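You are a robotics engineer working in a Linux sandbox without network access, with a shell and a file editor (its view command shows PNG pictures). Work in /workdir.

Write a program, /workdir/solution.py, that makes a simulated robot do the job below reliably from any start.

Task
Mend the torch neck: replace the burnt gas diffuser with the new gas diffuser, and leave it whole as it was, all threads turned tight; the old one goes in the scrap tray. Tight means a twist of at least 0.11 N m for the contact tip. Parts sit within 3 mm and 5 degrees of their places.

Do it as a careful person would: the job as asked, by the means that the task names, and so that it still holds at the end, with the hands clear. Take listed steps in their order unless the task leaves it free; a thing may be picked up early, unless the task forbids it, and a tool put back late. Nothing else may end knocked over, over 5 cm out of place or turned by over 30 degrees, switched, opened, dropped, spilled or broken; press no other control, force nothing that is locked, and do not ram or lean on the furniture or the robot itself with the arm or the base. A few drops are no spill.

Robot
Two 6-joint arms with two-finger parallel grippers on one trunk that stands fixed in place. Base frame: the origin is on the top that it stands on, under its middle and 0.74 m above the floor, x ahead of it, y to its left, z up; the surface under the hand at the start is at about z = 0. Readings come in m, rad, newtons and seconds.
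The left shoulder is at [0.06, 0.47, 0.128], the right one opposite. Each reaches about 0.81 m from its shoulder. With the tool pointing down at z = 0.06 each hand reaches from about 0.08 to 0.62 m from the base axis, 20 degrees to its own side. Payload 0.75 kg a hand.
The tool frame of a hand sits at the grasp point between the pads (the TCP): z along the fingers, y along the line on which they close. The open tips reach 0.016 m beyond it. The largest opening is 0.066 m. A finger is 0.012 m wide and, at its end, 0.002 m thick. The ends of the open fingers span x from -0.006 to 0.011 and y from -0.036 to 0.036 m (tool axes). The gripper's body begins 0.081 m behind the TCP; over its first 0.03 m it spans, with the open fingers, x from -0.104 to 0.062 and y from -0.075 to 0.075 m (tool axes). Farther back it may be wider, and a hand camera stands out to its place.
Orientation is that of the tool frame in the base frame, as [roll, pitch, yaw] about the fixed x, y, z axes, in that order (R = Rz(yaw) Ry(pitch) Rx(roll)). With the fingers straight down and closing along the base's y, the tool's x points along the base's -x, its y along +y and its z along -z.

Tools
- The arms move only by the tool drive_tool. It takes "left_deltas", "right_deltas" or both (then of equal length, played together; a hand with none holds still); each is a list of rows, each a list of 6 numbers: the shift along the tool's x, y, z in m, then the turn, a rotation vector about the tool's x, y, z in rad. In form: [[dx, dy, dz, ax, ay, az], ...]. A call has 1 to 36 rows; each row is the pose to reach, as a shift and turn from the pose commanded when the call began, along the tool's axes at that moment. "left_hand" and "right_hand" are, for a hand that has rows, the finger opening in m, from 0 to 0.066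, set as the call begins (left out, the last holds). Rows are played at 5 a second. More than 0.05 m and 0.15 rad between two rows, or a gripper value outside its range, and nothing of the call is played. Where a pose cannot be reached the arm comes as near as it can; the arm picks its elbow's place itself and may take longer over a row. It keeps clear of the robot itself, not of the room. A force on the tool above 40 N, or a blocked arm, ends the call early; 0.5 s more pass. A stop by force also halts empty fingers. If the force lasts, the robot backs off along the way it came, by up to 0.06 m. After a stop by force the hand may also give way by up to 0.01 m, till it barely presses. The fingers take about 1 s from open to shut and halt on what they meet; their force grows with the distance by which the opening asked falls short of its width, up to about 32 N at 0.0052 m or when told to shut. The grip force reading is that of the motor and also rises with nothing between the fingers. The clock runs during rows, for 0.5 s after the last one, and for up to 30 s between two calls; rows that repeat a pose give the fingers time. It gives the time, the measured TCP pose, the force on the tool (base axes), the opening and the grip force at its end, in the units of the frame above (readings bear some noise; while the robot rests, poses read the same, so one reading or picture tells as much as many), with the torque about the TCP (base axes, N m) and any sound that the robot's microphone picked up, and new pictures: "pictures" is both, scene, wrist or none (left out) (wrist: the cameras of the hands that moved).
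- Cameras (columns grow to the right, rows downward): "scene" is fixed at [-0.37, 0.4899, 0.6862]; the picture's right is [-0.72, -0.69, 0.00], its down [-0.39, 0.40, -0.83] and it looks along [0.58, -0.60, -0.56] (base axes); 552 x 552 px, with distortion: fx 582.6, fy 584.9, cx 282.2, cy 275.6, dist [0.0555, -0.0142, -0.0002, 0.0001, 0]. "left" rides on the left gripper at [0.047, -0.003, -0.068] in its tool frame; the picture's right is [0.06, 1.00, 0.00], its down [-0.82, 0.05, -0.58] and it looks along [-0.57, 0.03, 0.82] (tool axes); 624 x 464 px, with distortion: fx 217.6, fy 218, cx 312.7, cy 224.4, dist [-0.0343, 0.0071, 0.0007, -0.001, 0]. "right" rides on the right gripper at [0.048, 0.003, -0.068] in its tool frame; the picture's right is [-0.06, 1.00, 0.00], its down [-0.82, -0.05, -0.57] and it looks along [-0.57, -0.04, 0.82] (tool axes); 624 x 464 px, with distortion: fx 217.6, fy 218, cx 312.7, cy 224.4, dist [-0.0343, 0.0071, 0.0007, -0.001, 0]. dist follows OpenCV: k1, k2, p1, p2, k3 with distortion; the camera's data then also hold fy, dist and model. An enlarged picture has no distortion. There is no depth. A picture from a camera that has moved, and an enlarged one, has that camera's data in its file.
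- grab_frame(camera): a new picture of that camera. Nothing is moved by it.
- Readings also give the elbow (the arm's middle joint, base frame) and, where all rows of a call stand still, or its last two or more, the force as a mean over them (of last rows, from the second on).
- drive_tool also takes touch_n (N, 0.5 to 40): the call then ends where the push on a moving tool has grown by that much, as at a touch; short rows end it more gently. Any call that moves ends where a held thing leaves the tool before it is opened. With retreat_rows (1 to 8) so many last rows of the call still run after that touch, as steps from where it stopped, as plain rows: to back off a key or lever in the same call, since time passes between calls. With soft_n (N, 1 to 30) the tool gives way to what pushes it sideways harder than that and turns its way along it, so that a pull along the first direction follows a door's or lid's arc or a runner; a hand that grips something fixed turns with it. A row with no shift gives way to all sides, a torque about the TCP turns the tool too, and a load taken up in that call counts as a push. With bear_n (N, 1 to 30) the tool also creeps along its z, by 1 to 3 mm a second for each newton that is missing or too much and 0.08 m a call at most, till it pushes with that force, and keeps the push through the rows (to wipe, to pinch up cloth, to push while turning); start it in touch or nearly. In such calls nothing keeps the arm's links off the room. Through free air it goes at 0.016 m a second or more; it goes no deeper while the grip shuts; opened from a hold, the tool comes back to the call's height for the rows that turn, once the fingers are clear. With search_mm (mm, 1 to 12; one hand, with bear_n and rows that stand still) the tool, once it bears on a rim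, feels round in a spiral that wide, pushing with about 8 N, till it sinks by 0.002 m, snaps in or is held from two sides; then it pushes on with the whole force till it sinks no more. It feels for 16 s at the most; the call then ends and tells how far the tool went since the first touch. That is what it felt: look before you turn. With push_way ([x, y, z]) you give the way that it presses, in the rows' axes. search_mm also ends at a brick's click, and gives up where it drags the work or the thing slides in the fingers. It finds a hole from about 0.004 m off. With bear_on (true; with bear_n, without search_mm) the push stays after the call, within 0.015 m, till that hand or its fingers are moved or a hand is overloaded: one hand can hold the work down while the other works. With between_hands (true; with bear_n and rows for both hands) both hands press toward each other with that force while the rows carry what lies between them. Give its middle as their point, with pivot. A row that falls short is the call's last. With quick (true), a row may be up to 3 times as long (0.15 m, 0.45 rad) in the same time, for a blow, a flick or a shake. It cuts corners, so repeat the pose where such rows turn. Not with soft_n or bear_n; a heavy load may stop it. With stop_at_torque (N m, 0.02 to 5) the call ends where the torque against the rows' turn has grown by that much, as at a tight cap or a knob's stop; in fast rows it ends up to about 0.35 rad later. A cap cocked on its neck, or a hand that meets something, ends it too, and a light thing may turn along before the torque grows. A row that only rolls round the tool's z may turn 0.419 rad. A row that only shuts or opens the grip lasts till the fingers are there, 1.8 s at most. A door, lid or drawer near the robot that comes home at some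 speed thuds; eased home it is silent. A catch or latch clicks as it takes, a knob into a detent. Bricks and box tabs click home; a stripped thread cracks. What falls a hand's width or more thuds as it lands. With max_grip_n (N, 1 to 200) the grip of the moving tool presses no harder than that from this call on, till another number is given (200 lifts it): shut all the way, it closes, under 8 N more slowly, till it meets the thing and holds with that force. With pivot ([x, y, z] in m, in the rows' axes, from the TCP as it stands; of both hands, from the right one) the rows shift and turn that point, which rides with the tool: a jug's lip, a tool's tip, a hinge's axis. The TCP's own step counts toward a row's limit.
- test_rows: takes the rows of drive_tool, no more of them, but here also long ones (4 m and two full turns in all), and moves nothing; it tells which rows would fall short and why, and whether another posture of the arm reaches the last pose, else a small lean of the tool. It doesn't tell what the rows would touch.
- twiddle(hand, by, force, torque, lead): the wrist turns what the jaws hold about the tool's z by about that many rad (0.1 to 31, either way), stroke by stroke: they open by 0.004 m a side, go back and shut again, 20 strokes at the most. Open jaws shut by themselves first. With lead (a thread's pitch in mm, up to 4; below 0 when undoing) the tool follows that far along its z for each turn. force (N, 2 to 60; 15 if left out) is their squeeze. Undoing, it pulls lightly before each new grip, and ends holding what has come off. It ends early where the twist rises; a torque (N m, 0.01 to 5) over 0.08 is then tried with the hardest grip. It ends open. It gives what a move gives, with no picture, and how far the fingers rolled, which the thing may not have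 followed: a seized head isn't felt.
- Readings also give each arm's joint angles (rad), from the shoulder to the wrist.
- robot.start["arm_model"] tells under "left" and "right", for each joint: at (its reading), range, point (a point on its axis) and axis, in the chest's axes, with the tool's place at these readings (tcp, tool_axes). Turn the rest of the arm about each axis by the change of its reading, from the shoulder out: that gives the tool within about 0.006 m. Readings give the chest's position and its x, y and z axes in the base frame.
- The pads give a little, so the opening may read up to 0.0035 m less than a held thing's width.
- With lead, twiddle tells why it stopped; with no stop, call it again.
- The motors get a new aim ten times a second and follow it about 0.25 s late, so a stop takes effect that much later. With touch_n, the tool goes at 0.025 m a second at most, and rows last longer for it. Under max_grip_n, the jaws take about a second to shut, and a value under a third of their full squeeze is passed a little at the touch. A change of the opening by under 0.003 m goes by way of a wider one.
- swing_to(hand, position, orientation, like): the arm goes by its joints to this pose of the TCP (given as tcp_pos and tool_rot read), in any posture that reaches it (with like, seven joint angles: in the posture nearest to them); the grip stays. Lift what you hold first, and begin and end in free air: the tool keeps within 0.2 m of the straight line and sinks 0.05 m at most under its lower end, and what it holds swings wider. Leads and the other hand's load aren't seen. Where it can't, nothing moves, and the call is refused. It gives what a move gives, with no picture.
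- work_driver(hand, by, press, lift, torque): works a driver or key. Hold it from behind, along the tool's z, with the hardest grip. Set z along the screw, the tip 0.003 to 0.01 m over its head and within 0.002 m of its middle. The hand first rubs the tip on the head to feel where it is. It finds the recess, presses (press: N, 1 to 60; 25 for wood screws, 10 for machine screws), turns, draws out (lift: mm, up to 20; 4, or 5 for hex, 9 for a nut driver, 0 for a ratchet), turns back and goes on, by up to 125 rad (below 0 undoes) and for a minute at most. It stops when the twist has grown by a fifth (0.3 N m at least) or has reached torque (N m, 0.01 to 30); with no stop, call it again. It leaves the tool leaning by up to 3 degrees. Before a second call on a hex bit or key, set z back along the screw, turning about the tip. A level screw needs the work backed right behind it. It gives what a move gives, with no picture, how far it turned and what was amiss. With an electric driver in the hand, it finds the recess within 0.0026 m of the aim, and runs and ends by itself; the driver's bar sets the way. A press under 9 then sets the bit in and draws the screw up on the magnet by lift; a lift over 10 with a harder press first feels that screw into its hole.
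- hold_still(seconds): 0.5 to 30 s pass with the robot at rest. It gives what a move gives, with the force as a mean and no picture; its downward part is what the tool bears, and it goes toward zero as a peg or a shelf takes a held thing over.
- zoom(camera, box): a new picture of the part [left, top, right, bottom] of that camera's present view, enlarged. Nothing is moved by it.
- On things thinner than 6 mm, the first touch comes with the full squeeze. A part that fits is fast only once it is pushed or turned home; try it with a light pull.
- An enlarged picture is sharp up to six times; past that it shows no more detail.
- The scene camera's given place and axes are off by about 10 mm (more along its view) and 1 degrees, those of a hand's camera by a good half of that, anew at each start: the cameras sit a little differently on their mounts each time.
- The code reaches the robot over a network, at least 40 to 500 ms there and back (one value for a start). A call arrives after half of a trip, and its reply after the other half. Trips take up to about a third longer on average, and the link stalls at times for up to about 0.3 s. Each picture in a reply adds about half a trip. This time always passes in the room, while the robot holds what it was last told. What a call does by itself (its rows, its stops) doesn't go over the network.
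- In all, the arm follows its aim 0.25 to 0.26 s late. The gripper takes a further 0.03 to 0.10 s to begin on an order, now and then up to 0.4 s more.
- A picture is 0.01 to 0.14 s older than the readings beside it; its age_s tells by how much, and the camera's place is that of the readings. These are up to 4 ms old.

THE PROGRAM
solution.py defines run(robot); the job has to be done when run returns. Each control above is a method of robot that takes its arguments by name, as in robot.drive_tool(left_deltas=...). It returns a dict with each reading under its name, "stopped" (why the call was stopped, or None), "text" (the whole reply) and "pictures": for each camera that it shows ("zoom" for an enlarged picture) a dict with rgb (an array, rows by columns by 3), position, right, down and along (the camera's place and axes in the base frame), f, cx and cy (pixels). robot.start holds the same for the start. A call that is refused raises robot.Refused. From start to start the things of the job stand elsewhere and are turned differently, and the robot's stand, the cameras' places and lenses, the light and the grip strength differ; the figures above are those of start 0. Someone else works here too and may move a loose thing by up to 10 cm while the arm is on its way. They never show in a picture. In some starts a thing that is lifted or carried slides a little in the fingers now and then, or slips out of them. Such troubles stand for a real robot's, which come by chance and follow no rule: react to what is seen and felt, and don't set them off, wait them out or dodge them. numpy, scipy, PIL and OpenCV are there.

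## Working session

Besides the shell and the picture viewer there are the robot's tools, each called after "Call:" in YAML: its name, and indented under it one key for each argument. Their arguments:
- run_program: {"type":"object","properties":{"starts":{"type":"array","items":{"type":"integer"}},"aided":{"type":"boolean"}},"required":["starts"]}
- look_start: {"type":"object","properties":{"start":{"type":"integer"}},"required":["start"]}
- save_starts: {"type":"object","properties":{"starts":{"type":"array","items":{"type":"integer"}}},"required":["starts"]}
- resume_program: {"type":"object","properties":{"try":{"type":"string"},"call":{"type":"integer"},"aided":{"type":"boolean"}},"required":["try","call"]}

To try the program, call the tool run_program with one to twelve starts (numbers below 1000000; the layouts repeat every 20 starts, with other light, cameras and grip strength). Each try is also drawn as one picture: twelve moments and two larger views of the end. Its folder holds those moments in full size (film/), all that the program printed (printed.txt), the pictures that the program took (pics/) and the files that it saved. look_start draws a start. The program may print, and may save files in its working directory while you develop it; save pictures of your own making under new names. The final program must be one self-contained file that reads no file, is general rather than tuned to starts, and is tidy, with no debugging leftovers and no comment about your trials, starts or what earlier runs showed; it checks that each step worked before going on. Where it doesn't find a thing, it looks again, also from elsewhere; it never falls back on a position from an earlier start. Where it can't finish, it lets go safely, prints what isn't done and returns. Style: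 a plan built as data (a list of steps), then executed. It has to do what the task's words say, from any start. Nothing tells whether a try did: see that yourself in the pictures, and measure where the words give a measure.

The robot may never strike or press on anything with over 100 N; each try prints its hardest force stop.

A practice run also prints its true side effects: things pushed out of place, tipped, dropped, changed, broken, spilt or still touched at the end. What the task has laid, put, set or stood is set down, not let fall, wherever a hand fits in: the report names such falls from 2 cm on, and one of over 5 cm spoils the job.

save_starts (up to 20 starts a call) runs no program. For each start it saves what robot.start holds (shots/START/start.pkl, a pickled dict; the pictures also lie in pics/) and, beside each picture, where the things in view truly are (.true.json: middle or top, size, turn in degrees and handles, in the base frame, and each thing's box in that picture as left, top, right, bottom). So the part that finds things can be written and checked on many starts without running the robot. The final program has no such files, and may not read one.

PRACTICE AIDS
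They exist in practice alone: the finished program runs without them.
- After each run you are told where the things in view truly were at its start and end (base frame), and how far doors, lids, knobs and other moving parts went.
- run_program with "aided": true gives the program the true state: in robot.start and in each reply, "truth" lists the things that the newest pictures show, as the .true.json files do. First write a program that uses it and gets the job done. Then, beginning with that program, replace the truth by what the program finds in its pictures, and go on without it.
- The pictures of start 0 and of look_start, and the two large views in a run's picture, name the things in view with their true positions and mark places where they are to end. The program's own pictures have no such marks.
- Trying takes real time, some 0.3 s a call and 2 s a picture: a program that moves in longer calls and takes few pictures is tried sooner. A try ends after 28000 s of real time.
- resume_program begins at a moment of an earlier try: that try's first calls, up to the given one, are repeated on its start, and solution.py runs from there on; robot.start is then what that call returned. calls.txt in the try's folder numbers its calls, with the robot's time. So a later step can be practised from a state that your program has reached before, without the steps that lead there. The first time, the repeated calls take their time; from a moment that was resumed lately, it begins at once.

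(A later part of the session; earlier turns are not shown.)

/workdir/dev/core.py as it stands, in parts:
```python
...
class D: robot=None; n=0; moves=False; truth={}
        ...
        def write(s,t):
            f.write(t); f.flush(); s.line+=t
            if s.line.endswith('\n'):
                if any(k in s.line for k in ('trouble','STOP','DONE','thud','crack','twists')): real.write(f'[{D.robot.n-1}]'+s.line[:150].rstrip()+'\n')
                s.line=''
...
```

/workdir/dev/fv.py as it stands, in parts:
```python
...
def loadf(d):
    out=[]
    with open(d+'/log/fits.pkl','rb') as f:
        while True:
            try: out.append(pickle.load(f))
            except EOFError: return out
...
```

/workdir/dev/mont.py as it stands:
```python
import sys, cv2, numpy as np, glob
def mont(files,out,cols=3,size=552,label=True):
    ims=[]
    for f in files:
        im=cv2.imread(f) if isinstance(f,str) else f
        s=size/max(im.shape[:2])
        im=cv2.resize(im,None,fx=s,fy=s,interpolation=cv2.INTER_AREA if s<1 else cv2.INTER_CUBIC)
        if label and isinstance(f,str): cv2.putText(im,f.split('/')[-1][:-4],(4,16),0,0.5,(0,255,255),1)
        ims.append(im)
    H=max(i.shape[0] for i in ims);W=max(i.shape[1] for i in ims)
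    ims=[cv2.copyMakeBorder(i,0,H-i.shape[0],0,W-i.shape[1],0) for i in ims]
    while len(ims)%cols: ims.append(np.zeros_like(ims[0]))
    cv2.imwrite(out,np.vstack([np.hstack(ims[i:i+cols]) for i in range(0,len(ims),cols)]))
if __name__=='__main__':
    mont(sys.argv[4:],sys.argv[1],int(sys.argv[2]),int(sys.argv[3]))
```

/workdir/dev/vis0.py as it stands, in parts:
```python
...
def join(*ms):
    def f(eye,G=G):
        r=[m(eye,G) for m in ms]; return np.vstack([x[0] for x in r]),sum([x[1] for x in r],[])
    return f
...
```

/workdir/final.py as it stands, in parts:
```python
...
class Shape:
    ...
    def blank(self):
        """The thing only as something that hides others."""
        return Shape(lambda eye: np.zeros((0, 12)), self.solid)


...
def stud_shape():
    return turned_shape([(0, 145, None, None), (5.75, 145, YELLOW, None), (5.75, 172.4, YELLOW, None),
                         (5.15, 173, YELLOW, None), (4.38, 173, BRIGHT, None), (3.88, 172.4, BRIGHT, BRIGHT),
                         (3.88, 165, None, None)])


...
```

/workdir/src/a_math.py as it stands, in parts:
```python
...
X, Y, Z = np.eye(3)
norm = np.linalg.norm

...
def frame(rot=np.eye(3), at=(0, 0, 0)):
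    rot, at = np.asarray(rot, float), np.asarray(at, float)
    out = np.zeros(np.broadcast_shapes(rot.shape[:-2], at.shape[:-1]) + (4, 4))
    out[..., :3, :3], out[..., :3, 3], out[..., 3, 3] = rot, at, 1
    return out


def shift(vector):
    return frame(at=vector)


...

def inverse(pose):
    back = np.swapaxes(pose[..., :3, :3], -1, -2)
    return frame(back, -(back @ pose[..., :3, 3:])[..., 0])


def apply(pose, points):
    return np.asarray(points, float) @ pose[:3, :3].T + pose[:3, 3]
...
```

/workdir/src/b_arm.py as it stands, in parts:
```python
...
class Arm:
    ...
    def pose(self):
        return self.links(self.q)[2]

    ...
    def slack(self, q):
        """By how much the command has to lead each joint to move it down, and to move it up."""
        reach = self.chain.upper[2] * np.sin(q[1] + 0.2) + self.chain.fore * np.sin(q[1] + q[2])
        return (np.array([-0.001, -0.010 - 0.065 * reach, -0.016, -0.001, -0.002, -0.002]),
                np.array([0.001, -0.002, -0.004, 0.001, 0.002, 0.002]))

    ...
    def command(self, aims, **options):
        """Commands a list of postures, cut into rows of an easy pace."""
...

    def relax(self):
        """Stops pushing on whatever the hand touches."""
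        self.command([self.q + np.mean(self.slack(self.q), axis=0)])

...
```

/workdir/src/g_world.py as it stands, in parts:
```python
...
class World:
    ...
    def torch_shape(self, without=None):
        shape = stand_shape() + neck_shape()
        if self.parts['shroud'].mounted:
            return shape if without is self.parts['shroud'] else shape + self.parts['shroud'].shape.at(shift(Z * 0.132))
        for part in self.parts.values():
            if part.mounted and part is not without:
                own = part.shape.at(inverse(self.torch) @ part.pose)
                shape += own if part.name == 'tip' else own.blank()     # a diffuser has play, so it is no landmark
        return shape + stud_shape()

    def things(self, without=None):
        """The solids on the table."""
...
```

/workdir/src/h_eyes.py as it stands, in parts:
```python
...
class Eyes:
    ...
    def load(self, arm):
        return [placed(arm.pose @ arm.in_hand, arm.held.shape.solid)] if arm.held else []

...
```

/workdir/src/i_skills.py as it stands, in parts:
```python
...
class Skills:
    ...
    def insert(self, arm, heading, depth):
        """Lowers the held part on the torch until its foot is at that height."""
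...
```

```bash
cd /workdir; cat dev/m.py dev/tx.py dev/o2.py dev/fv.py dev/lib.py dev/sup.py| cut -c1-260; ls runs | tail -15
```

```text
import sys,glob
from core import *
run=glob.glob(f'/workdir/runs/{sys.argv[1]}*')[0]; h=sys.argv[2]; a,b=int(sys.argv[3]),int(sys.argv[4])
with open(run+'/log/all.pkl','rb') as f:
    n0=None
    while True:
        try: n,name,kw,r=pickle.load(f)
        except EOFError: break
        if a<=n<=b and h+'_deltas' in kw:
            print(n,len(kw[h+'_deltas']),'d',np.round(np.array(kw[h+'_deltas'][-1])*1e3,1),'p',np.array(r[h+'_tcp_pos'])*1e3,'F',r[h+'_wrist_force'],'Mz',r[h+'_moment'][2],'w',r[h+'_width'],r[h+'_finger_force'],r['stopped'] or '',r['text'][r['text'].find('hear
import sys,glob,pickle,numpy as np
run=glob.glob(f'/workdir/runs/{sys.argv[1]}*')[0]; h=sys.argv[2]; a,b=int(sys.argv[3]),int(sys.argv[4])
with open(run+'/log/all.pkl','rb') as f:
    while True:
        try: n,name,kw,r=pickle.load(f)
        except EOFError: break
        if a<=n<=b and h+'_deltas' in kw:
            print(n,r[h+'_tcp_pos'],r[h+'_joint angles'],[l[:330] for l in r['text'].split('\n') if not l.startswith(('left','right','chest','t:'))or 'short' in l])
import sys,glob,cv2
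sys.path.insert(0,'/workdir/dev')
from mont import mont
cols,size=int(sys.argv[1]),int(sys.argv[2]); ims=[]
for a in sys.argv[3:]:
    run,call=a.split(':'); fs=sorted(glob.glob(f'/workdir/runs/{run}/ov/{int(call):03d}_*.jpg'),key=lambda f:int(f.split('_')[-1][:-4]))
    ims.append(cv2.imread(fs[-1]))
mont(ims,'/workdir/dev/a.png',cols,size)
import sys; sys.path.insert(0,'/workdir/dev')
from core import *
def loadf(d):
    out=[]
    with open(d+'/log/fits.pkl','rb') as f:
        while True:
            try: out.append(pickle.load(f))
            except EOFError: return out
def pic_at(d,calls):
    out={}
    with open(d+'/log/all.pkl','rb') as f:
        while True:
            try: e=pickle.load(f)
            except EOFError: break
            if e[0] in calls:
                for p in e[3]['pictures'].values(): p['rgb']=cv2.imdecode(p['rgb'],1)[:,:,::-1].copy()
                out[e[0]]=list(e[3]['pictures'].values())[0]
    return out
if __name__=='__main__':
    cases=[]
    for d in sorted(glob.glob('/workdir/runs/04[3-9]_*')):
        try: F=loadf(d); c6=pickle.load(open(d+'/p6.pkl','rb'))['call']
        except Exception: continue
        L=[f for f in F if f['tag']=='fix' and f['call']>c6 and f['held']=='tip' and len(f['views'])==1][:2]
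        if len(L)<2: continue
        P=pic_at(d,[f['call'] for f in L])
        cases.append((d.split('/')[-1],[(f,P[f['call']]) for f in L]))
    pickle.dump(cases,open('/workdir/dev/tipcases.pkl','wb')); print(len(cases))
import numpy as np, pickle, os, cv2
from scipy.spatial.transform import Rotation as Rot
np.set_printoptions(precision=4, suppress=True, linewidth=200)
def rpy(r): return Rot.from_euler('xyz', r).as_matrix()
def rv(v): return Rot.from_rotvec(v).as_matrix()
def lg(R): return Rot.from_matrix(R).as_rotvec()
SH={'left':np.array([0.06,0.47,0.128]),'right':np.array([0.06,-0.47,0.128])}
def orient(az, tilt=0., roll=0.):
    u=np.array([np.cos(az),np.sin(az),0]); Z=np.array([0,0,1.])
    z=np.sin(tilt)*u-np.cos(tilt)*Z; x=-np.cos(tilt)*u-np.sin(tilt)*Z
    return np.c_[x,np.cross(z,x),z]@rv([0,0,roll])
def azim(h,p): d=np.array(p)-SH[h]; return np.arctan2(d[1],d[0])
class Log:
    def __init__(s,robot):
        s.r=robot; s.n=0; s.start=robot.start; s.Refused=robot.Refused
        os.makedirs('log',exist_ok=True); s.save('start',{},robot.start)
    def save(s,name,kw,r):
        r=dict(r)
        r['pictures']={c:{k:(cv2.imencode('.jpg',v[:,:,::-1],[1,97])[1] if k=='rgb' else v) for k,v in p.items()} for c,p in (r.get('pictures') or {}).items()}
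        with open('log/all.pkl','ab') as f: pickle.dump((s.n,name,kw,r),f)
        s.n+=1
    def __getattr__(s,name):
        def f(**kw):
            r=getattr(s.r,name)(**kw); s.save(name,kw,r); return r
        return f
def load(run):
    out=[]
    with open(f'{run}/log/all.pkl','rb') as f:
        while True:
            try: e=pickle.load(f)
            except EOFError: break
            for p in e[3]['pictures'].values(): p['rgb']=cv2.imdecode(p['rgb'],1)[:,:,::-1].copy()
            out.append(e)
    return out
def project(p,X):
    d=np.atleast_2d(X)-p['position']; x=d@p['right']/(d@p['along']); y=d@p['down']/(d@p['along'])
    if 'dist' in p:
        k1,k2,p1,p2,k3=p['dist']; r2=x*x+y*y; k=1+k1*r2+k2*r2**2
        x,y=x*k+2*p1*x*y+p2*(r2+2*x*x), y*k+p1*(r2+2*y*y)+2*p2*x*y
    return np.c_[p['cx']+p['f']*x,p['cy']+p.get('fy',p['f'])*y]
class Bot:
    def __init__(s,robot):
        s.r=Log(robot); s.last=dict(robot.start)
    def pose(s,h): return np.array(s.last[h+'_tcp_pos']), rpy(s.last[h+'_tool_rot'])
    def upd(s,r): s.last.update(r); return r
    def show(s,h,tag=''):
        l=s.last; print(tag,h,'t',l['t'],'p',l[h+'_tcp_pos'],'rot',l[h+'_tool_rot'],'F',l[h+'_wrist_force'],'M',l[h+'_moment'],'w',l[h+'_width'],l[h+'_finger_force'],'q',l[h+'_joint angles'],'stop',l['stopped'])
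    def rel(s,h,dp,dr=(0,0,0),step=0.02,hold=0,n=None,**kw):
        p,R=s.pose(h); dp=R.T@np.array(dp,float); dr=R.T@np.array(dr,float)
        n=n or max(1,int(np.ceil(max(np.linalg.norm(dp)/step,np.linalg.norm(dr)/0.12))))
        n=min(n,36-hold)
        rows=[[float(x) for x in np.r_[dp,dr]*min(1,(i+1)/n)] for i in range(n+hold)]
        return s.upd(s.r.drive_tool(**{h+'_deltas':rows},**kw))
    def go(s,h,p1,R1,it=1,**kw):
        for i in range(it):
            p,R=s.pose(h); r=s.rel(h,np.array(p1)-p,lg(R1@R.T),**kw)
            p,R=s.pose(h); print('   go err mm',(p-p1)*1e3,'deg',np.degrees(lg(R@R1.T)),r['stopped'])
        return r
    def grip(s,h,w,n=2,**kw):
        return s.upd(s.r.drive_tool(**{h+'_deltas':[[0.]*6]*n,h+'_hand':w},**kw))
    def frame(s,c): return s.r.grab_frame(camera=c)['pictures'][c]
    def zoom(s,c,uv,half):
        W,H=(552,552) if c=='scene' else (624,464)
        hy=half*H/W
        u=np.clip(uv[0],half,W-half); v=np.clip(uv[1],hy,H-hy)
        return s.r.zoom(camera=c,box=[int(round(x)) for x in (u-half,v-hy,u+half,v+hy)])['pictures']['zoom']
def truth(r,name):
    for t in r['truth']:
        if t['name']==name and 'centre' in t: return t
import sys; sys.path.insert(0,'/workdir/dev')
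from fv import *
from collections import defaultdict
S=defaultdict(list)
for d in sorted(sum((glob.glob(f'/workdir/runs/{a}_*') for a in sys.argv[1:]),[])):
    try: F=loadf(d)
    except Exception: continue
    for f in F:
        if d.endswith(('049_start24','049_start29')) and f['call']>210: continue
        tag=f['tag']+(' shroud' if f['tag']=='fix' and f['state']['shroud'][0] else '')+(' %d'%len(f['views']) if f['tag']=='fix' else '')+(' '+f['held'] if f['tag']=='grip' else '')
        S[tag].append((f['support'],d[-11:],f['call']))
for k,v in sorted(S.items()):
    v.sort(); print(f'{k:24s} n {len(v):4d} med {v[len(v)//2][0]:.2f} low',' '.join(f'{a:.2f}({b}:{c})' for a,b,c in v[:4]))
052_start35
052_start36
053_start37
053_start38
053_start39
053_start40
053_start41
053_start42
053_start43
053_start44
053_start45
053_start46
053_start47
053_start48
054_start42
```

```bash
cd /workdir/dev; python m.py 053_start48 left 493 502 | cut -c1-220; echo; python m.py 053_start37 right 30 40 | cut -c1-220; echo; sed -n '/== 7/,$p' ../runs/053_start42/dbg.txt | cut -c1-130 | head -70
```

```text
493 2 d [ 1.9 -0.5  2.4 -3.3  2.7  7.7] p [132.3  -5.6 182.4] F [0.3, 7.9, 2.8] Mz -0.09 w 0.0262 26.2  
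494 2 d [ 1.5  0.   1.  -0.2  1.2  0.8] p [132.1  -6.  182.3] F [-1.2, 1.8, 7.4] Mz 0.1 w 0.0262 25.9  
495 2 d [1.5 0.1 1.4 0.  0.1 0. ] p [132.5  -6.6 182.1] F [-1.4, 3.2, 9.6] Mz 0.2 w 0.0262 26.2  
496 2 d [ 1.5  0.1  1.4  0.   0.1 -0. ] p [131.8  -6.1 181.3] F [-4.1, 7.5, 12.4] Mz 0.33 w 0.0262 25.7  heard: snap
499 2 d [-15.8   0.2 -16.    8.9 -35.8  -9.3] p [132.3  -6.1 182.3] F [2.0, 1.6, -6.7] Mz -0.15 w 0.0262 26.0  heard: pop
500 1 d [0. 0. 0. 0. 0. 0.] p [132.3  -6.2 182.8] F [-0.4, -1.8, -4.7] Mz 0.15 w 0.0451 0.1  
501 11 d [-73.7  -1.1 -71.4  -0.7 -12.   -0.8] p [132.9  -4.6 282.6] F [0.5, -1.1, -7.6] Mz -0.17 w 0.0451 0.1  

30 2 d [ 4.3 -3.4  3.3  0.3 11.4  2.8] p [243.1  27.1 272.7] F [-0.7, 0.5, 4.1] Mz -0.07 w 0.045 0.0  
31 10 d [57.2 -6.2 60.9 10.4 -1.4 14.5] p [244.2  26.1 189.9] F [0.1, 1.4, 6.5] Mz -0.07 w 0.045 0.0  
33 2 d [-5.5 -0.4 -1.2  5.9 -4.2 -0.4] p [247.   26.7 189.4] F [-4.4, -13.6, -3.1] Mz 0.08 w 0.045 0.1  
34 3 d [12.5 -0.7 10.   3.1 15.4 -2.3] p [246.5  26.3 177.5] F [1.0, 1.4, 6.4] Mz -0.1 w 0.045 0.1  
35 1 d [0. 0. 0. 0. 0. 0.] p [247.3  26.1 177. ] F [-0.6, -3.9, 5.0] Mz 0.07 w 0.0262 32.2  
36 21 d [-77.7   4.5 -88.1 -19.4 -39.7  -1.7] p [246.1  26.3 249.4] F [2.1, 3.7, 5.3] Mz -0.04 w 0.0 23.3 stopped in row 16 (right hand): the held thing left the tool; the commanded pose is now the measured one heard: po
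stopped in row 16 (right hand): the held thing left the tool; the com
37 1 d [0. 0. 0. 0. 0. 0.] p [246.   26.8 247.1] F [1.0, 1.3, 1.8] Mz 0.03 w 0.045 0.0  
38 4 d [-23.7   2.2 -26.7 -11.8 -24.    0.1] p [245.8  27.4 269.2] F [-0.9, -1.2, -8.4] Mz 0.03 w 0.045 0.1  
39 36 d [ 290.4 -282.7 -144.8  369.7  614.5  644.8] p [ 326.6 -379.8  164.5] F [10.5, 4.5, 1.2] Mz -0.02 w 0.045 0.1  
40 8 d [ 58.4 -36.8  13.1 -22.2 128.2 138.7] p [ 283.3 -432.7  147.6] F [9.6, 2.7, 0.6] Mz 0.0 w 0.045 0.1  

== 7 put the shroud on (call 499, cpu 26)
  [505] sight shroud r sup 0.98/109 x -5.1 1.5 0.9 0.4 0.7 0.0
  [509] sight shroud r sup 0.86/152 x -0.1 -1.3 -0.3 -0.3 -0.1 -0.0
  [514] grip r sup 0.84/121 x 0.4 0.4 0.8 -0.2 0.4 -0.0
  [516] grip r sup 0.85/122 x -0.7 0.0 -2.1 0.1 -0.2 0.0
  [518] fix r sup 0.21/152 x -0.3 3.4 -1.2 -0.4 0.1 0.5
  [520] fix r sup 0.21/172 x -0.9 2.9 1.1 -0.8 1.1 0.4
  trouble: the right camera does not show the torch clearly
  [522] grip r sup 0.86/122 x 1.0 0.2 0.3 0.0 0.4 -0.0
  [524] fix r sup 0.77/231 x -3.3 -1.5 -1.4 0.3 0.2 0.2
  [527] grip r sup 0.82/122 x -0.2 0.0 -0.4 0.1 0.0 0.0
  [528] fix r sup 0.58/52 x -0.1 -0.3 -0.3 0.0 0.2 -0.0
   foot [  1.527   0.89  182.42 ] [1.6 1.5 5. ]
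  [534] grip r sup 0.86/121 x 0.1 -0.0 0.1 0.2 1.0 -0.0
  [535] fix r sup 0.64/45 x 0.5 -0.3 -0.0 -0.0 -0.1 0.0
   foot [ -1.268   1.123 173.274] [ 3.4  4.1 11.2]
  [559] grip r sup 0.83/122 x -1.8 0.2 -1.0 -0.2 1.8 0.0
  [560] fix r sup 0.54/48 x 1.6 -0.5 -0.0 0.1 0.0 0.1
   foot [ -0.976  -1.045 132.012] [ 1.3 -0.7  9.8]
  trouble: Matrix is not positive definite
== 8 see the burnt diffuser into the scrap tray (call 701, cpu 51)
== 9 take the hands clear (call 701, cpu 51)
DONE 703 cpu 51
```

```bash
cd /workdir/dev; cat > hs.py <<'E'
import sys,glob,pickle
for run in sorted(sum((glob.glob(f'/workdir/runs/{a}*') for a in sys.argv[1:]),[])):
    out=[]
    with open(run+'/log/all.pkl','rb') as f:
        while True:
            try: n,name,kw,r=pickle.load(f)
            except EOFError: break
            if r.get('heard') or 'heard' in r.get('text',''): out.append(f"{n}:{name[:5]}:{r.get('heard')}")
    print(run[-11:],' '.join(out))
E
python hs.py 053 052; python m.py 053_start42 right 536 570 | cut -c1-150
```

```text
052_start22 33:drive:pop 414:drive:snap
052_start24 33:drive:pop 371:drive:snap
052_start25 32:drive:pop 518:drive:snap
052_start28 33:drive:pop 402:drive:snap
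052_start29 33:drive:pop 434:drive:snap
052_start30 36:drive:pop 383:drive:snap
052_start31 37:drive:pop 466:drive:snap
052_start32 37:drive:pop 454:drive:snap
052_start33 36:drive:pop 375:drive:snap
052_start34 32:drive:pop 425:drive:snap
052_start35 35:drive:pop 423:drive:snap
052_start36 37:drive:pop 415:drive:snap
053_start37 36:drive:pop
053_start38 34:drive:pop 516:drive:snap
053_start39 35:drive:pop 397:drive:snap
053_start40 37:drive:pop 380:drive:snap
053_start41 32:drive:pop 373:drive:snap
053_start42 36:drive:pop
053_start43 37:drive:pop 376:drive:snap
053_start44 36:drive:pop 431:drive:snap 438:drive:pop
053_start45 33:drive:pop 515:drive:snap
053_start46 35:drive:pop 532:drive:snap
053_start47 32:drive:pop 390:drive:snap
053_start48 32:drive:pop 496:drive:snap 499:drive:pop
536 2 d [ 0.5 -0.9 -0.6 -0.   0.   0. ] p [288.   -9.8 222.4] F [0.0, 2.3, 9.3] Mz -0.04 w 0.0255 33.0  
537 2 d [ 0.6 -0.8 -0.6 -0.  -0.   0. ] p [288.   -9.8 222.4] F [0.3, 4.2, 8.2] Mz -0.09 w 0.0255 32.8  
538 2 d [ 0.6 -0.8 -0.7 -0.  -0.   0. ] p [288.   -9.9 222.4] F [-0.7, 4.4, 5.8] Mz -0.13 w 0.0255 33.1  
539 2 d [ 0.6 -0.8 -0.6 -0.  -0.   0. ] p [288.2 -10.1 222.4] F [-2.0, 5.1, 6.4] Mz -0.16 w 0.0255 32.7  
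540 2 d [ 0.6 -0.8 -0.7 -0.  -0.   0. ] p [288.7 -10.4 222.5] F [-0.1, 8.3, 8.1] Mz -0.21 w 0.0255 32.8  
541 2 d [ 0.7 -0.6 -0.7 -0.  -0.   0. ] p [290.  -12.8 219.7] F [-0.7, 5.2, 5.0] Mz -0.15 w 0.0255 33.3  
542 2 d [-10.1   7.2  -5.3   7.2 -39.7 -11.9] p [289.1 -12.6 215. ] F [6.4, 6.7, 0.5] Mz 0.23 w 0.0255 33.0  
543 2 d [ 9.7 -0.9 13.3 -8.2 15.8 11.2] p [289.  -10.9 213.3] F [2.2, -0.3, 7.4] Mz 0.21 w 0.0255 32.7  
544 2 d [ 1.1  0.1  1.1 -0.1 -0.4 -0.3] p [288.8 -11.1 211. ] F [2.0, 1.5, 5.9] Mz 0.23 w 0.0255 32.8  
545 2 d [ 2.6  0.2  2.2 -1.3  1.9  4.5] p [288.1 -11.2 207.4] F [3.3, 1.1, 4.3] Mz 0.26 w 0.0255 32.8  
546 2 d [ 2.4 -0.5  2.3 -4.5  1.9  1.6] p [288.6 -10.6 203.3] F [-1.9, -2.5, 2.2] Mz -0.04 w 0.0255 33.1  
547 2 d [ 2.8  0.   2.  -1.4 -5.2 -2.2] p [288.5 -11.2 201.6] F [1.4, 1.0, 5.7] Mz 0.25 w 0.0255 33.0  
548 2 d [ 1.3  0.6  1.5 -0.2  2.1 -4.3] p [288.3 -11.2 200. ] F [2.6, 0.4, 5.5] Mz 0.24 w 0.0255 33.1  
549 2 d [ 0.9  0.1  1.1 -0.8 -1.1  5.3] p [288.2 -11.  198.6] F [2.0, 1.2, 5.9] Mz 0.21 w 0.0255 33.3  
550 2 d [ 1.  -0.   1.  -0.1 -0.   3.2] p [288.2 -11.2 197.9] F [2.8, 0.6, 8.0] Mz 0.25 w 0.0255 32.8  
551 2 d [ 1.5 -0.   1.4 -0.   0.1 -0. ] p [288.3 -10.7 197.4] F [2.5, 1.1, 8.3] Mz 0.24 w 0.0255 32.7  
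552 2 d [ 1.5 -0.   1.4 -0.   0.  -0. ] p [288.1 -11.  195.2] F [2.1, 2.0, 5.4] Mz 0.23 w 0.0255 32.9  
553 2 d [-0.2 -0.  -0.  -0.6  0.5 -3. ] p [287.8 -10.7 192.3] F [3.3, 0.8, 4.7] Mz 0.2 w 0.0255 32.9  
554 2 d [ 2.5 -0.7  2.1  7.1  3.4 -7.7] p [288.7 -10.9 188.6] F [-0.5, -0.7, 2.5] Mz 0.03 w 0.0255 32.6  
555 2 d [ 2.3  0.4  2.4 -1.3  2.1  6.1] p [287.9 -10.8 185.8] F [1.7, 1.5, 4.1] Mz 0.26 w 0.0255 32.8  
556 2 d [ 2.5 -0.7  2.2  1.4 -1.9 -2.4] p [288.1 -11.  182. ] F [2.0, 0.3, 4.8] Mz 0.25 w 0.0255 33.5  
557 2 d [ 2.3 -0.2  2.5 -3.2 -2.3  2. ] p [287.8 -10.3 181.5] F [1.1, 0.1, 8.6] Mz 0.25 w 0.0255 32.1  
558 2 d [ 1.5 -0.   1.4  0.1  0.1  0. ] p [288.1 -10.3 181.3] F [1.3, -0.7, 9.8] Mz 0.28 w 0.0255 32.9  
561 2 d [-2.4  2.3 -1.  -4.2 -7.9 -5.4] p [287.8 -10.9 180.3] F [3.4, -1.8, 9.5] Mz 0.22 w 0.0255 33.2  
562 2 d [ 0.1  0.3  0.2  0.1 -1.3 -1.1] p [287.8 -10.9 180.3] F [4.0, -3.5, 11.7] Mz 0.32 w 0.0255 32.9  
563 2 d [ 1.5 -0.   1.4  0.1  0.1  0. ] p [287.8 -10.9 180.3] F [5.1, -2.0, 12.8] Mz 0.33 w 0.0255 33.4  
564 2 d [ 1.5 -0.   1.4  0.   0.   0. ] p [287.7 -10.9 180.2] F [4.5, -3.6, 14.0] Mz 0.3 w 0.0255 33.1  
565 2 d [ 1.5 -0.   1.4  0.1  0.   0. ] p [287.7 -10.9 180.2] F [3.6, -4.2, 14.2] Mz 0.31 w 0.0255 33.1  
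566 2 d [ -6.5   0.9  -7.2   5.  -18.2  -2.5] p [287.7 -11.  180.2] F [7.0, 3.3, 8.0] Mz 0.28 w 0.0255 32.6  
567 2 d [ 1.5 -0.   1.3  0.   0.1  0. ] p [287.7 -11.  180.2] F [5.2, -0.6, 10.0] Mz 0.24 w 0.0255 32.7  
568 2 d [ 1.5 -0.   1.3  0.1  0.1  0. ] p [287.7 -11.  180.1] F [3.5, -2.1, 10.2] Mz 0.29 w 0.0255 32.7  
569 2 d [ 1.5 -0.   1.3  0.1  0.1  0. ] p [287.6 -11.  180.1] F [7.5, 0.1, 12.3] Mz 0.32 w 0.0255 33.0  
570 2 d [ 1.5 -0.   1.3  0.   0.1 -0. ] p [287.6 -11.  180. ] F [6.4, -1.2, 13.0] Mz 0.31 w 0.0255 32.9  
```

```bash
cd /workdir/dev; sed -n '/== 7/,$p' ../runs/053_start44/dbg.txt | cut -c1-130 | head -40; python m.py 053_start44 left 425 445 | cut -c1-160;  python m.py 053_start44 right 425 445 | cut -c1-160; ls ../runs/053_start44 ; tail -20 ../runs/053_start44/printed.txt
```

```text
== 7 put the shroud on (call 390, cpu 23)
  [396] sight shroud r sup 0.91/152 x -5.1 5.3 2.6 0.1 0.5 -0.0
  [399] sight shroud r sup 0.85/186 x -1.8 -0.4 -1.6 -0.0 0.5 0.0
  [405] grip r sup 0.93/105 x -0.3 -1.0 0.3 0.1 0.1 -0.0
  [408] grip r sup 0.84/138 x -0.8 1.0 0.3 0.0 0.2 0.0
  [410] fix r sup 0.72/396 x 1.5 2.2 1.8 0.9 0.2 -0.2
  [413] grip r sup 0.79/105 x -0.1 -0.4 0.1 -0.1 0.1 0.0
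  [414] fix r sup 0.85/70 x 0.1 0.4 -1.1 -0.0 -0.0 0.1
   foot [  1.635  -0.031 179.098] [ 2.2 10.6  3.7]
   heard snap
  [436] grip r sup 0.80/121 x -0.0 0.2 -0.2 -0.2 1.6 -0.0
  [437] fix r sup 0.86/51 x 0.8 0.8 -0.2 -0.1 0.0 0.0
   foot [  0.082   0.279 131.553] [ 0.6  1.4 13. ]
   heard pop
  [441] fix r sup 0.83/186 x -0.3 -1.4 0.1 0.1 -0.2 -0.1
  [442] on torch shroud r sup 0.92/146 x -0.0 -0.1 0.1 -0.0 -0.0 0.0
== 8 see the burnt diffuser into the scrap tray (call 442, cpu 27)
  [447] sight burnt diffuser l sup 0.88/103 x -2.3 1.8 -0.0 0.2 0.4 -0.0
  [451] sight burnt diffuser l sup 0.82/99 x 0.7 -0.8 -0.2 -0.1 0.1 0.0
  [455] grip l sup 0.84/89 x -0.5 -1.3 0.1 0.2 0.1 0.0
  [457] tray l sup 0.99/48 x -4.8 8.6 -4.6 -0.1 -0.0 0.8
  [459] tray l sup 1.00/37 x 2.9 -1.1 0.3 -0.3 -0.0 0.4
  [461] grip l sup 0.81/91 x -0.2 0.8 0.1 -0.1 0.0 -0.0
  [475] sight burnt diffuser l sup 0.87/100 x 0.5 -0.1 -0.1 0.0 -0.7 -0.0
== 9 take the hands clear (call 476, cpu 28)
   ROUTE cramp 0.0037910252099256493 0.0009463173968885429
DONE 480 cpu 30
445 1 d [0. 0. 0. 0. 0. 0.] p [274.  429.7 152.8] F [5.2, -1.2, 2.9] Mz 0.03 w 0.0382 0.0  
425 2 d [ 1.4  0.3  2.7  0.6 -2.2 -0.6] p [186.5  41.3 205.7] F [0.3, 1.1, 4.2] Mz -0.03 w 0.0257 26.0  
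426 2 d [ 1.8  1.1  2.6 -3.   0.3  5.2] p [186.5  41.5 203.3] F [-0.1, 0.5, 4.2] Mz -0.04 w 0.0257 25.8  
427 2 d [  1.9   0.7   2.4  -3.8  -0.3 -11.9] p [185.1  42.3 200.3] F [0.1, 1.1, 4.6] Mz -0.02 w 0.0257 25.9  
428 2 d [ 2.3 -0.7  2.4  0.8  2.7 14.3] p [185.8  41.4 196.4] F [0.0, 1.3, 4.5] Mz -0.02 w 0.0257 26.4  
429 2 d [  1.6   0.2   2.7  -2.9  -0.2 -10.6] p [184.9  41.9 192.2] F [0.4, 2.2, 3.6] Mz -0.01 w 0.0257 26.0  
430 2 d [ 1.8 -1.   2.6  3.4 -3.8  9.6] p [185.6  41.9 189.7] F [0.2, 2.9, 5.3] Mz 0.0 w 0.0257 26.3  
431 2 d [1.9 0.2 2.5 2.5 0.2 0.8] p [185.1  41.9 186.2] F [0.2, 3.3, 10.2] Mz -0.05 w 0.0257 25.9  heard: snap
432 2 d [-0.1 -0.6 -0.4  3.2 -1.7 -3.7] p [185.1  41.9 186.2] F [-0.1, 3.3, 7.0] Mz -0.03 w 0.0257 26.3  
433 2 d [ 1.2  0.1  1.6 -0.  -0.  -0. ] p [185.1  41.9 186.2] F [-1.2, 0.8, 8.8] Mz -0.02 w 0.0257 26.4  
434 2 d [ 1.2  0.1  1.6 -0.  -0.  -0. ] p [184.9  41.9 186.2] F [-0.4, 1.7, 6.4] Mz 0.19 w 0.0257 26.2  
435 2 d [1.2 0.  1.6 0.  0.  0. ] p [184.9  41.9 186.2] F [0.6, 1.4, 13.0] Mz -0.02 w 0.0257 25.8  
438 2 d [-12.9   0.  -18.    5.9 -38.2   9.7] p [185.2  41.5 186.5] F [0.6, 5.2, -1.5] Mz -0.01 w 0.0257 26.3  heard: pop
439 1 d [0. 0. 0. 0. 0. 0.] p [185.5  41.6 186.9] F [0.5, 7.0, -1.7] Mz -0.03 w 0.0448 0.0  
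440 11 d [-55.1  -4.1 -68.4   9.   19.    4.7] p [187.   38.5 288.1] F [-3.8, -14.3, -7.8] Mz 0.01 w 0.0448 0.0  
443 36 d [ 331.5 -230.3 -116.2  343.9  461.8  738.8] p [ 328.8 -339.9  180.2] F [9.2, 6.5, 1.6] Mz 0.05 w 0.0448 0.1  
444 13 d [105.7 -55.7  25.7  18.4 175.3 278.1] p [ 269.1 -437.5  136.3] F [10.6, 3.3, 0.7] Mz 0.07 w 0.0448 0.1  
calls.txt
dbg.txt
film
film.png
log
ov
p0.pkl
p1.pkl
p2.pkl
p3.pkl
p4.pkl
p5.pkl
p6.pkl
p7.pkl
p8.pkl
p9.pkl
pics
printed.txt
solution.py
[362]   twists 0.17 14 25.9
[385]   twists 0.21 4 26.0
[479]DONE 480 cpu 30
```

```bash
cd /workdir/dev; python o2.py 3 520 053_start42:518 053_start42:520 053_start42:524 053_start42:528 053_start42:535 053_start42:560
```

```text
(no output)
```

View /workdir/dev/a.png

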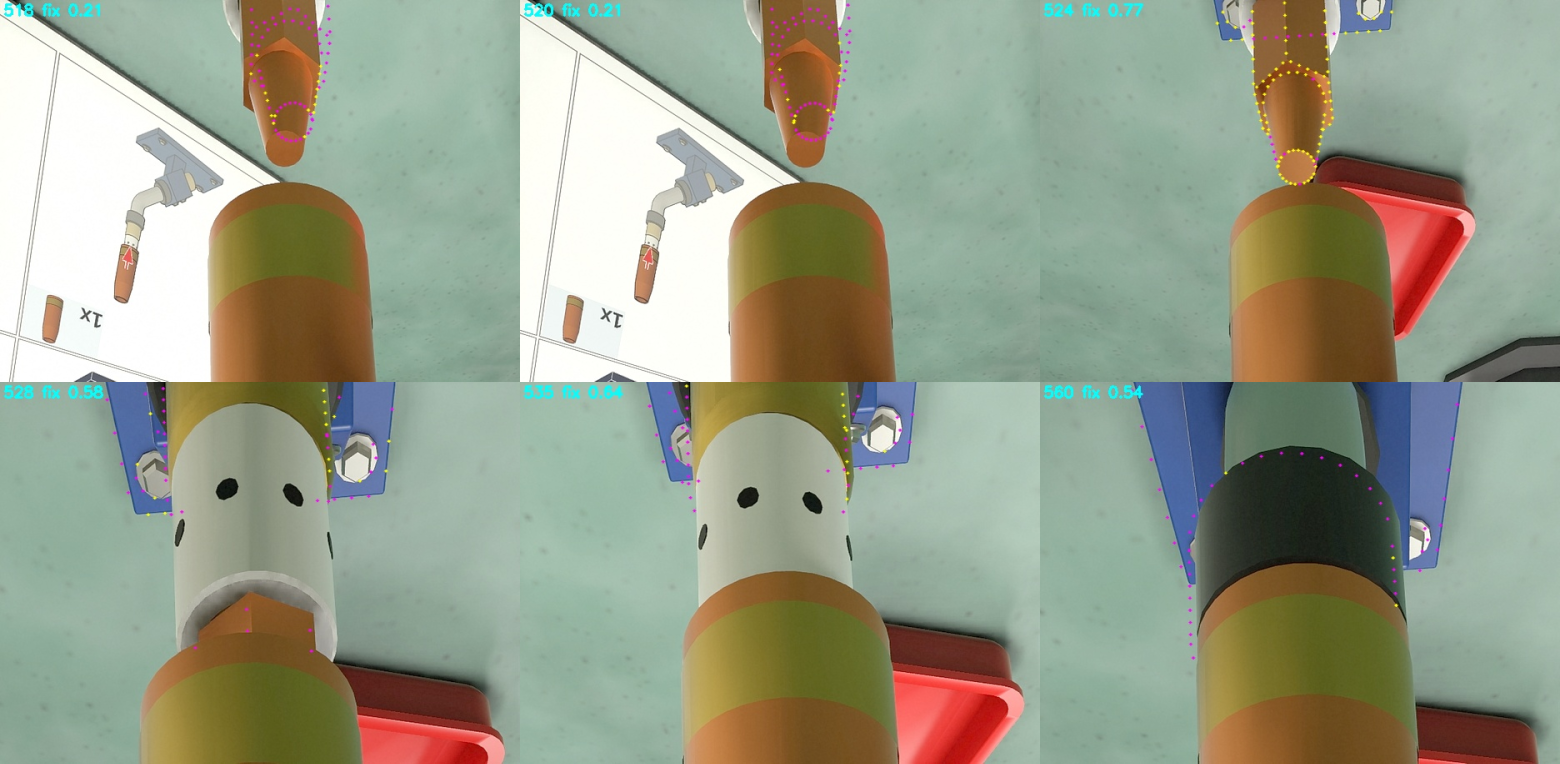

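```bash
cd /workdir/dev; cat > og.py <<'E'
import sys; sys.path.insert(0,'/workdir/dev')
from fv import *
for d in sorted(sum((glob.glob(f'/workdir/runs/{a}*') for a in sys.argv[1:]),[])):
    F=[f for f in loadf(d) if f['tool'] is not None]
    e=lambda T: np.abs(T[:3,:3].T@T[:3,:3]-np.eye(3)).max()
    print(d[-11:],'tool %.1e'%max(e(f['tool']) for f in F),'in_hand %.1e'%max(e(f['in_hand']) for f in F if f['in_hand'] is not None), 'torch %.1e'%e(F[-1]['torch']))
E
python og.py 052 053
```

```text
052_start22 tool 3.9e-08 in_hand 7.3e-09 torch 3.3e-16
052_start24 tool 7.4e-09 in_hand 3.0e-08 torch 4.3e-20
052_start25 tool 3.0e-08 in_hand 3.8e-09 torch 2.2e-16
052_start28 tool 7.8e-09 in_hand 3.1e-09 torch 2.2e-16
052_start29 tool 2.3e-07 in_hand 7.4e-08 torch 2.2e-16
052_start30 tool 4.9e-09 in_hand 1.3e-09 torch 2.2e-16
052_start31 tool 1.1e-08 in_hand 7.0e-10 torch 2.2e-16
052_start32 tool 3.4e-07 in_hand 9.6e-08 torch 2.2e-16
052_start33 tool 7.1e-09 in_hand 4.7e-10 torch 3.5e-20
052_start34 tool 7.4e-09 in_hand 3.6e-08 torch 2.2e-16
052_start35 tool 1.5e-07 in_hand 8.8e-08 torch 2.2e-16
052_start36 tool 8.8e-08 in_hand 4.7e-08 torch 2.2e-16
053_start37 tool 6.2e-14 in_hand 6.6e-14 torch 2.2e-16
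053_start38 tool 3.2e-06 in_hand 1.4e-06 torch 2.2e-16
053_start39 tool 4.5e-09 in_hand 1.5e-09 torch 1.1e-16
053_start40 tool 6.7e-09 in_hand 1.2e-09 torch 2.2e-16
053_start41 tool 2.2e-09 in_hand 1.1e-09 torch 2.2e-16
053_start42 tool 1.1e-03 in_hand 2.7e-03 torch 2.2e-16
053_start43 tool 1.3e-08 in_hand 6.1e-09 torch 4.4e-16
053_start44 tool 7.3e-09 in_hand 3.3e-08 torch 2.2e-16
053_start45 tool 3.2e-08 in_hand 1.0e-09 torch 2.2e-16
053_start46 tool 1.8e-07 in_hand 2.1e-08 torch 2.2e-16
053_start47 tool 1.4e-06 in_hand 6.4e-06 torch 2.2e-16
053_start48 tool 3.1e-09 in_hand 1.1e-09 torch 2.2e-16
```

```bash
cd /workdir; cp -r src src_bak1; python - <<'E'
import re
def sub(f,a,b):
    t=open(f).read(); assert t.count(a)==1,(f,a,t.count(a)); open(f,'w').write(t.replace(a,b))
sub('src/a_math.py','''def inverse(pose):
    back = np.swapaxes(pose[..., :3, :3], -1, -2)
    return frame(back, -(back @ pose[..., :3, 3:])[..., 0])


''','')
sub('src/a_math.py','norm = np.linalg.norm','norm, inverse = np.linalg.norm, np.linalg.inv')
sub('src/b_arm.py','''    def relax(self):
        """Stops pushing on whatever the hand touches."""
        self.command([self.q + np.mean(self.slack(self.q), axis=0)])''','''    def relax(self, share=1.0):
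        """Stops pushing on whatever the hand touches, or gives up that share of the push."""
        self.command([self.aim + share * (self.q + np.mean(self.slack(self.q), axis=0) - self.aim)])''')
# world
sub('src/g_world.py','''        if self.parts['shroud'].mounted:
            return shape if without is self.parts['shroud'] else shape + self.parts['shroud'].shape.at(shift(Z * 0.132))
        for part in self.parts.values():
            if part.mounted and part is not without:
                own = part.shape.at(inverse(self.torch) @ part.pose)
                shape += own if part.name == 'tip' else own.blank()     # a diffuser has play, so it is no landmark
        return shape + stud_shape()''','''        for part in self.parts.values():
            if part.mounted and part is not without:
                own = part.shape.at(shift(Z * part.seat) if part.pose is None else inverse(self.torch) @ part.pose)
                if part.name == 'shroud':
                    return shape + own
                shape += own if part.name == 'tip' else own.blank()     # a diffuser has play, so it is no landmark
        return shape + stud_shape()''')
E
grep -n "align\|angle_between\|wrap(" src/*.py | head
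```

```text
src/a_math.py:62:def angle_between(a, b):
src/a_math.py:66:def align(a, b):
src/a_math.py:69:    return turn(unit(axis) * angle_between(a, b))
src/a_math.py:72:def wrap(angle, period=2 * np.pi):
```

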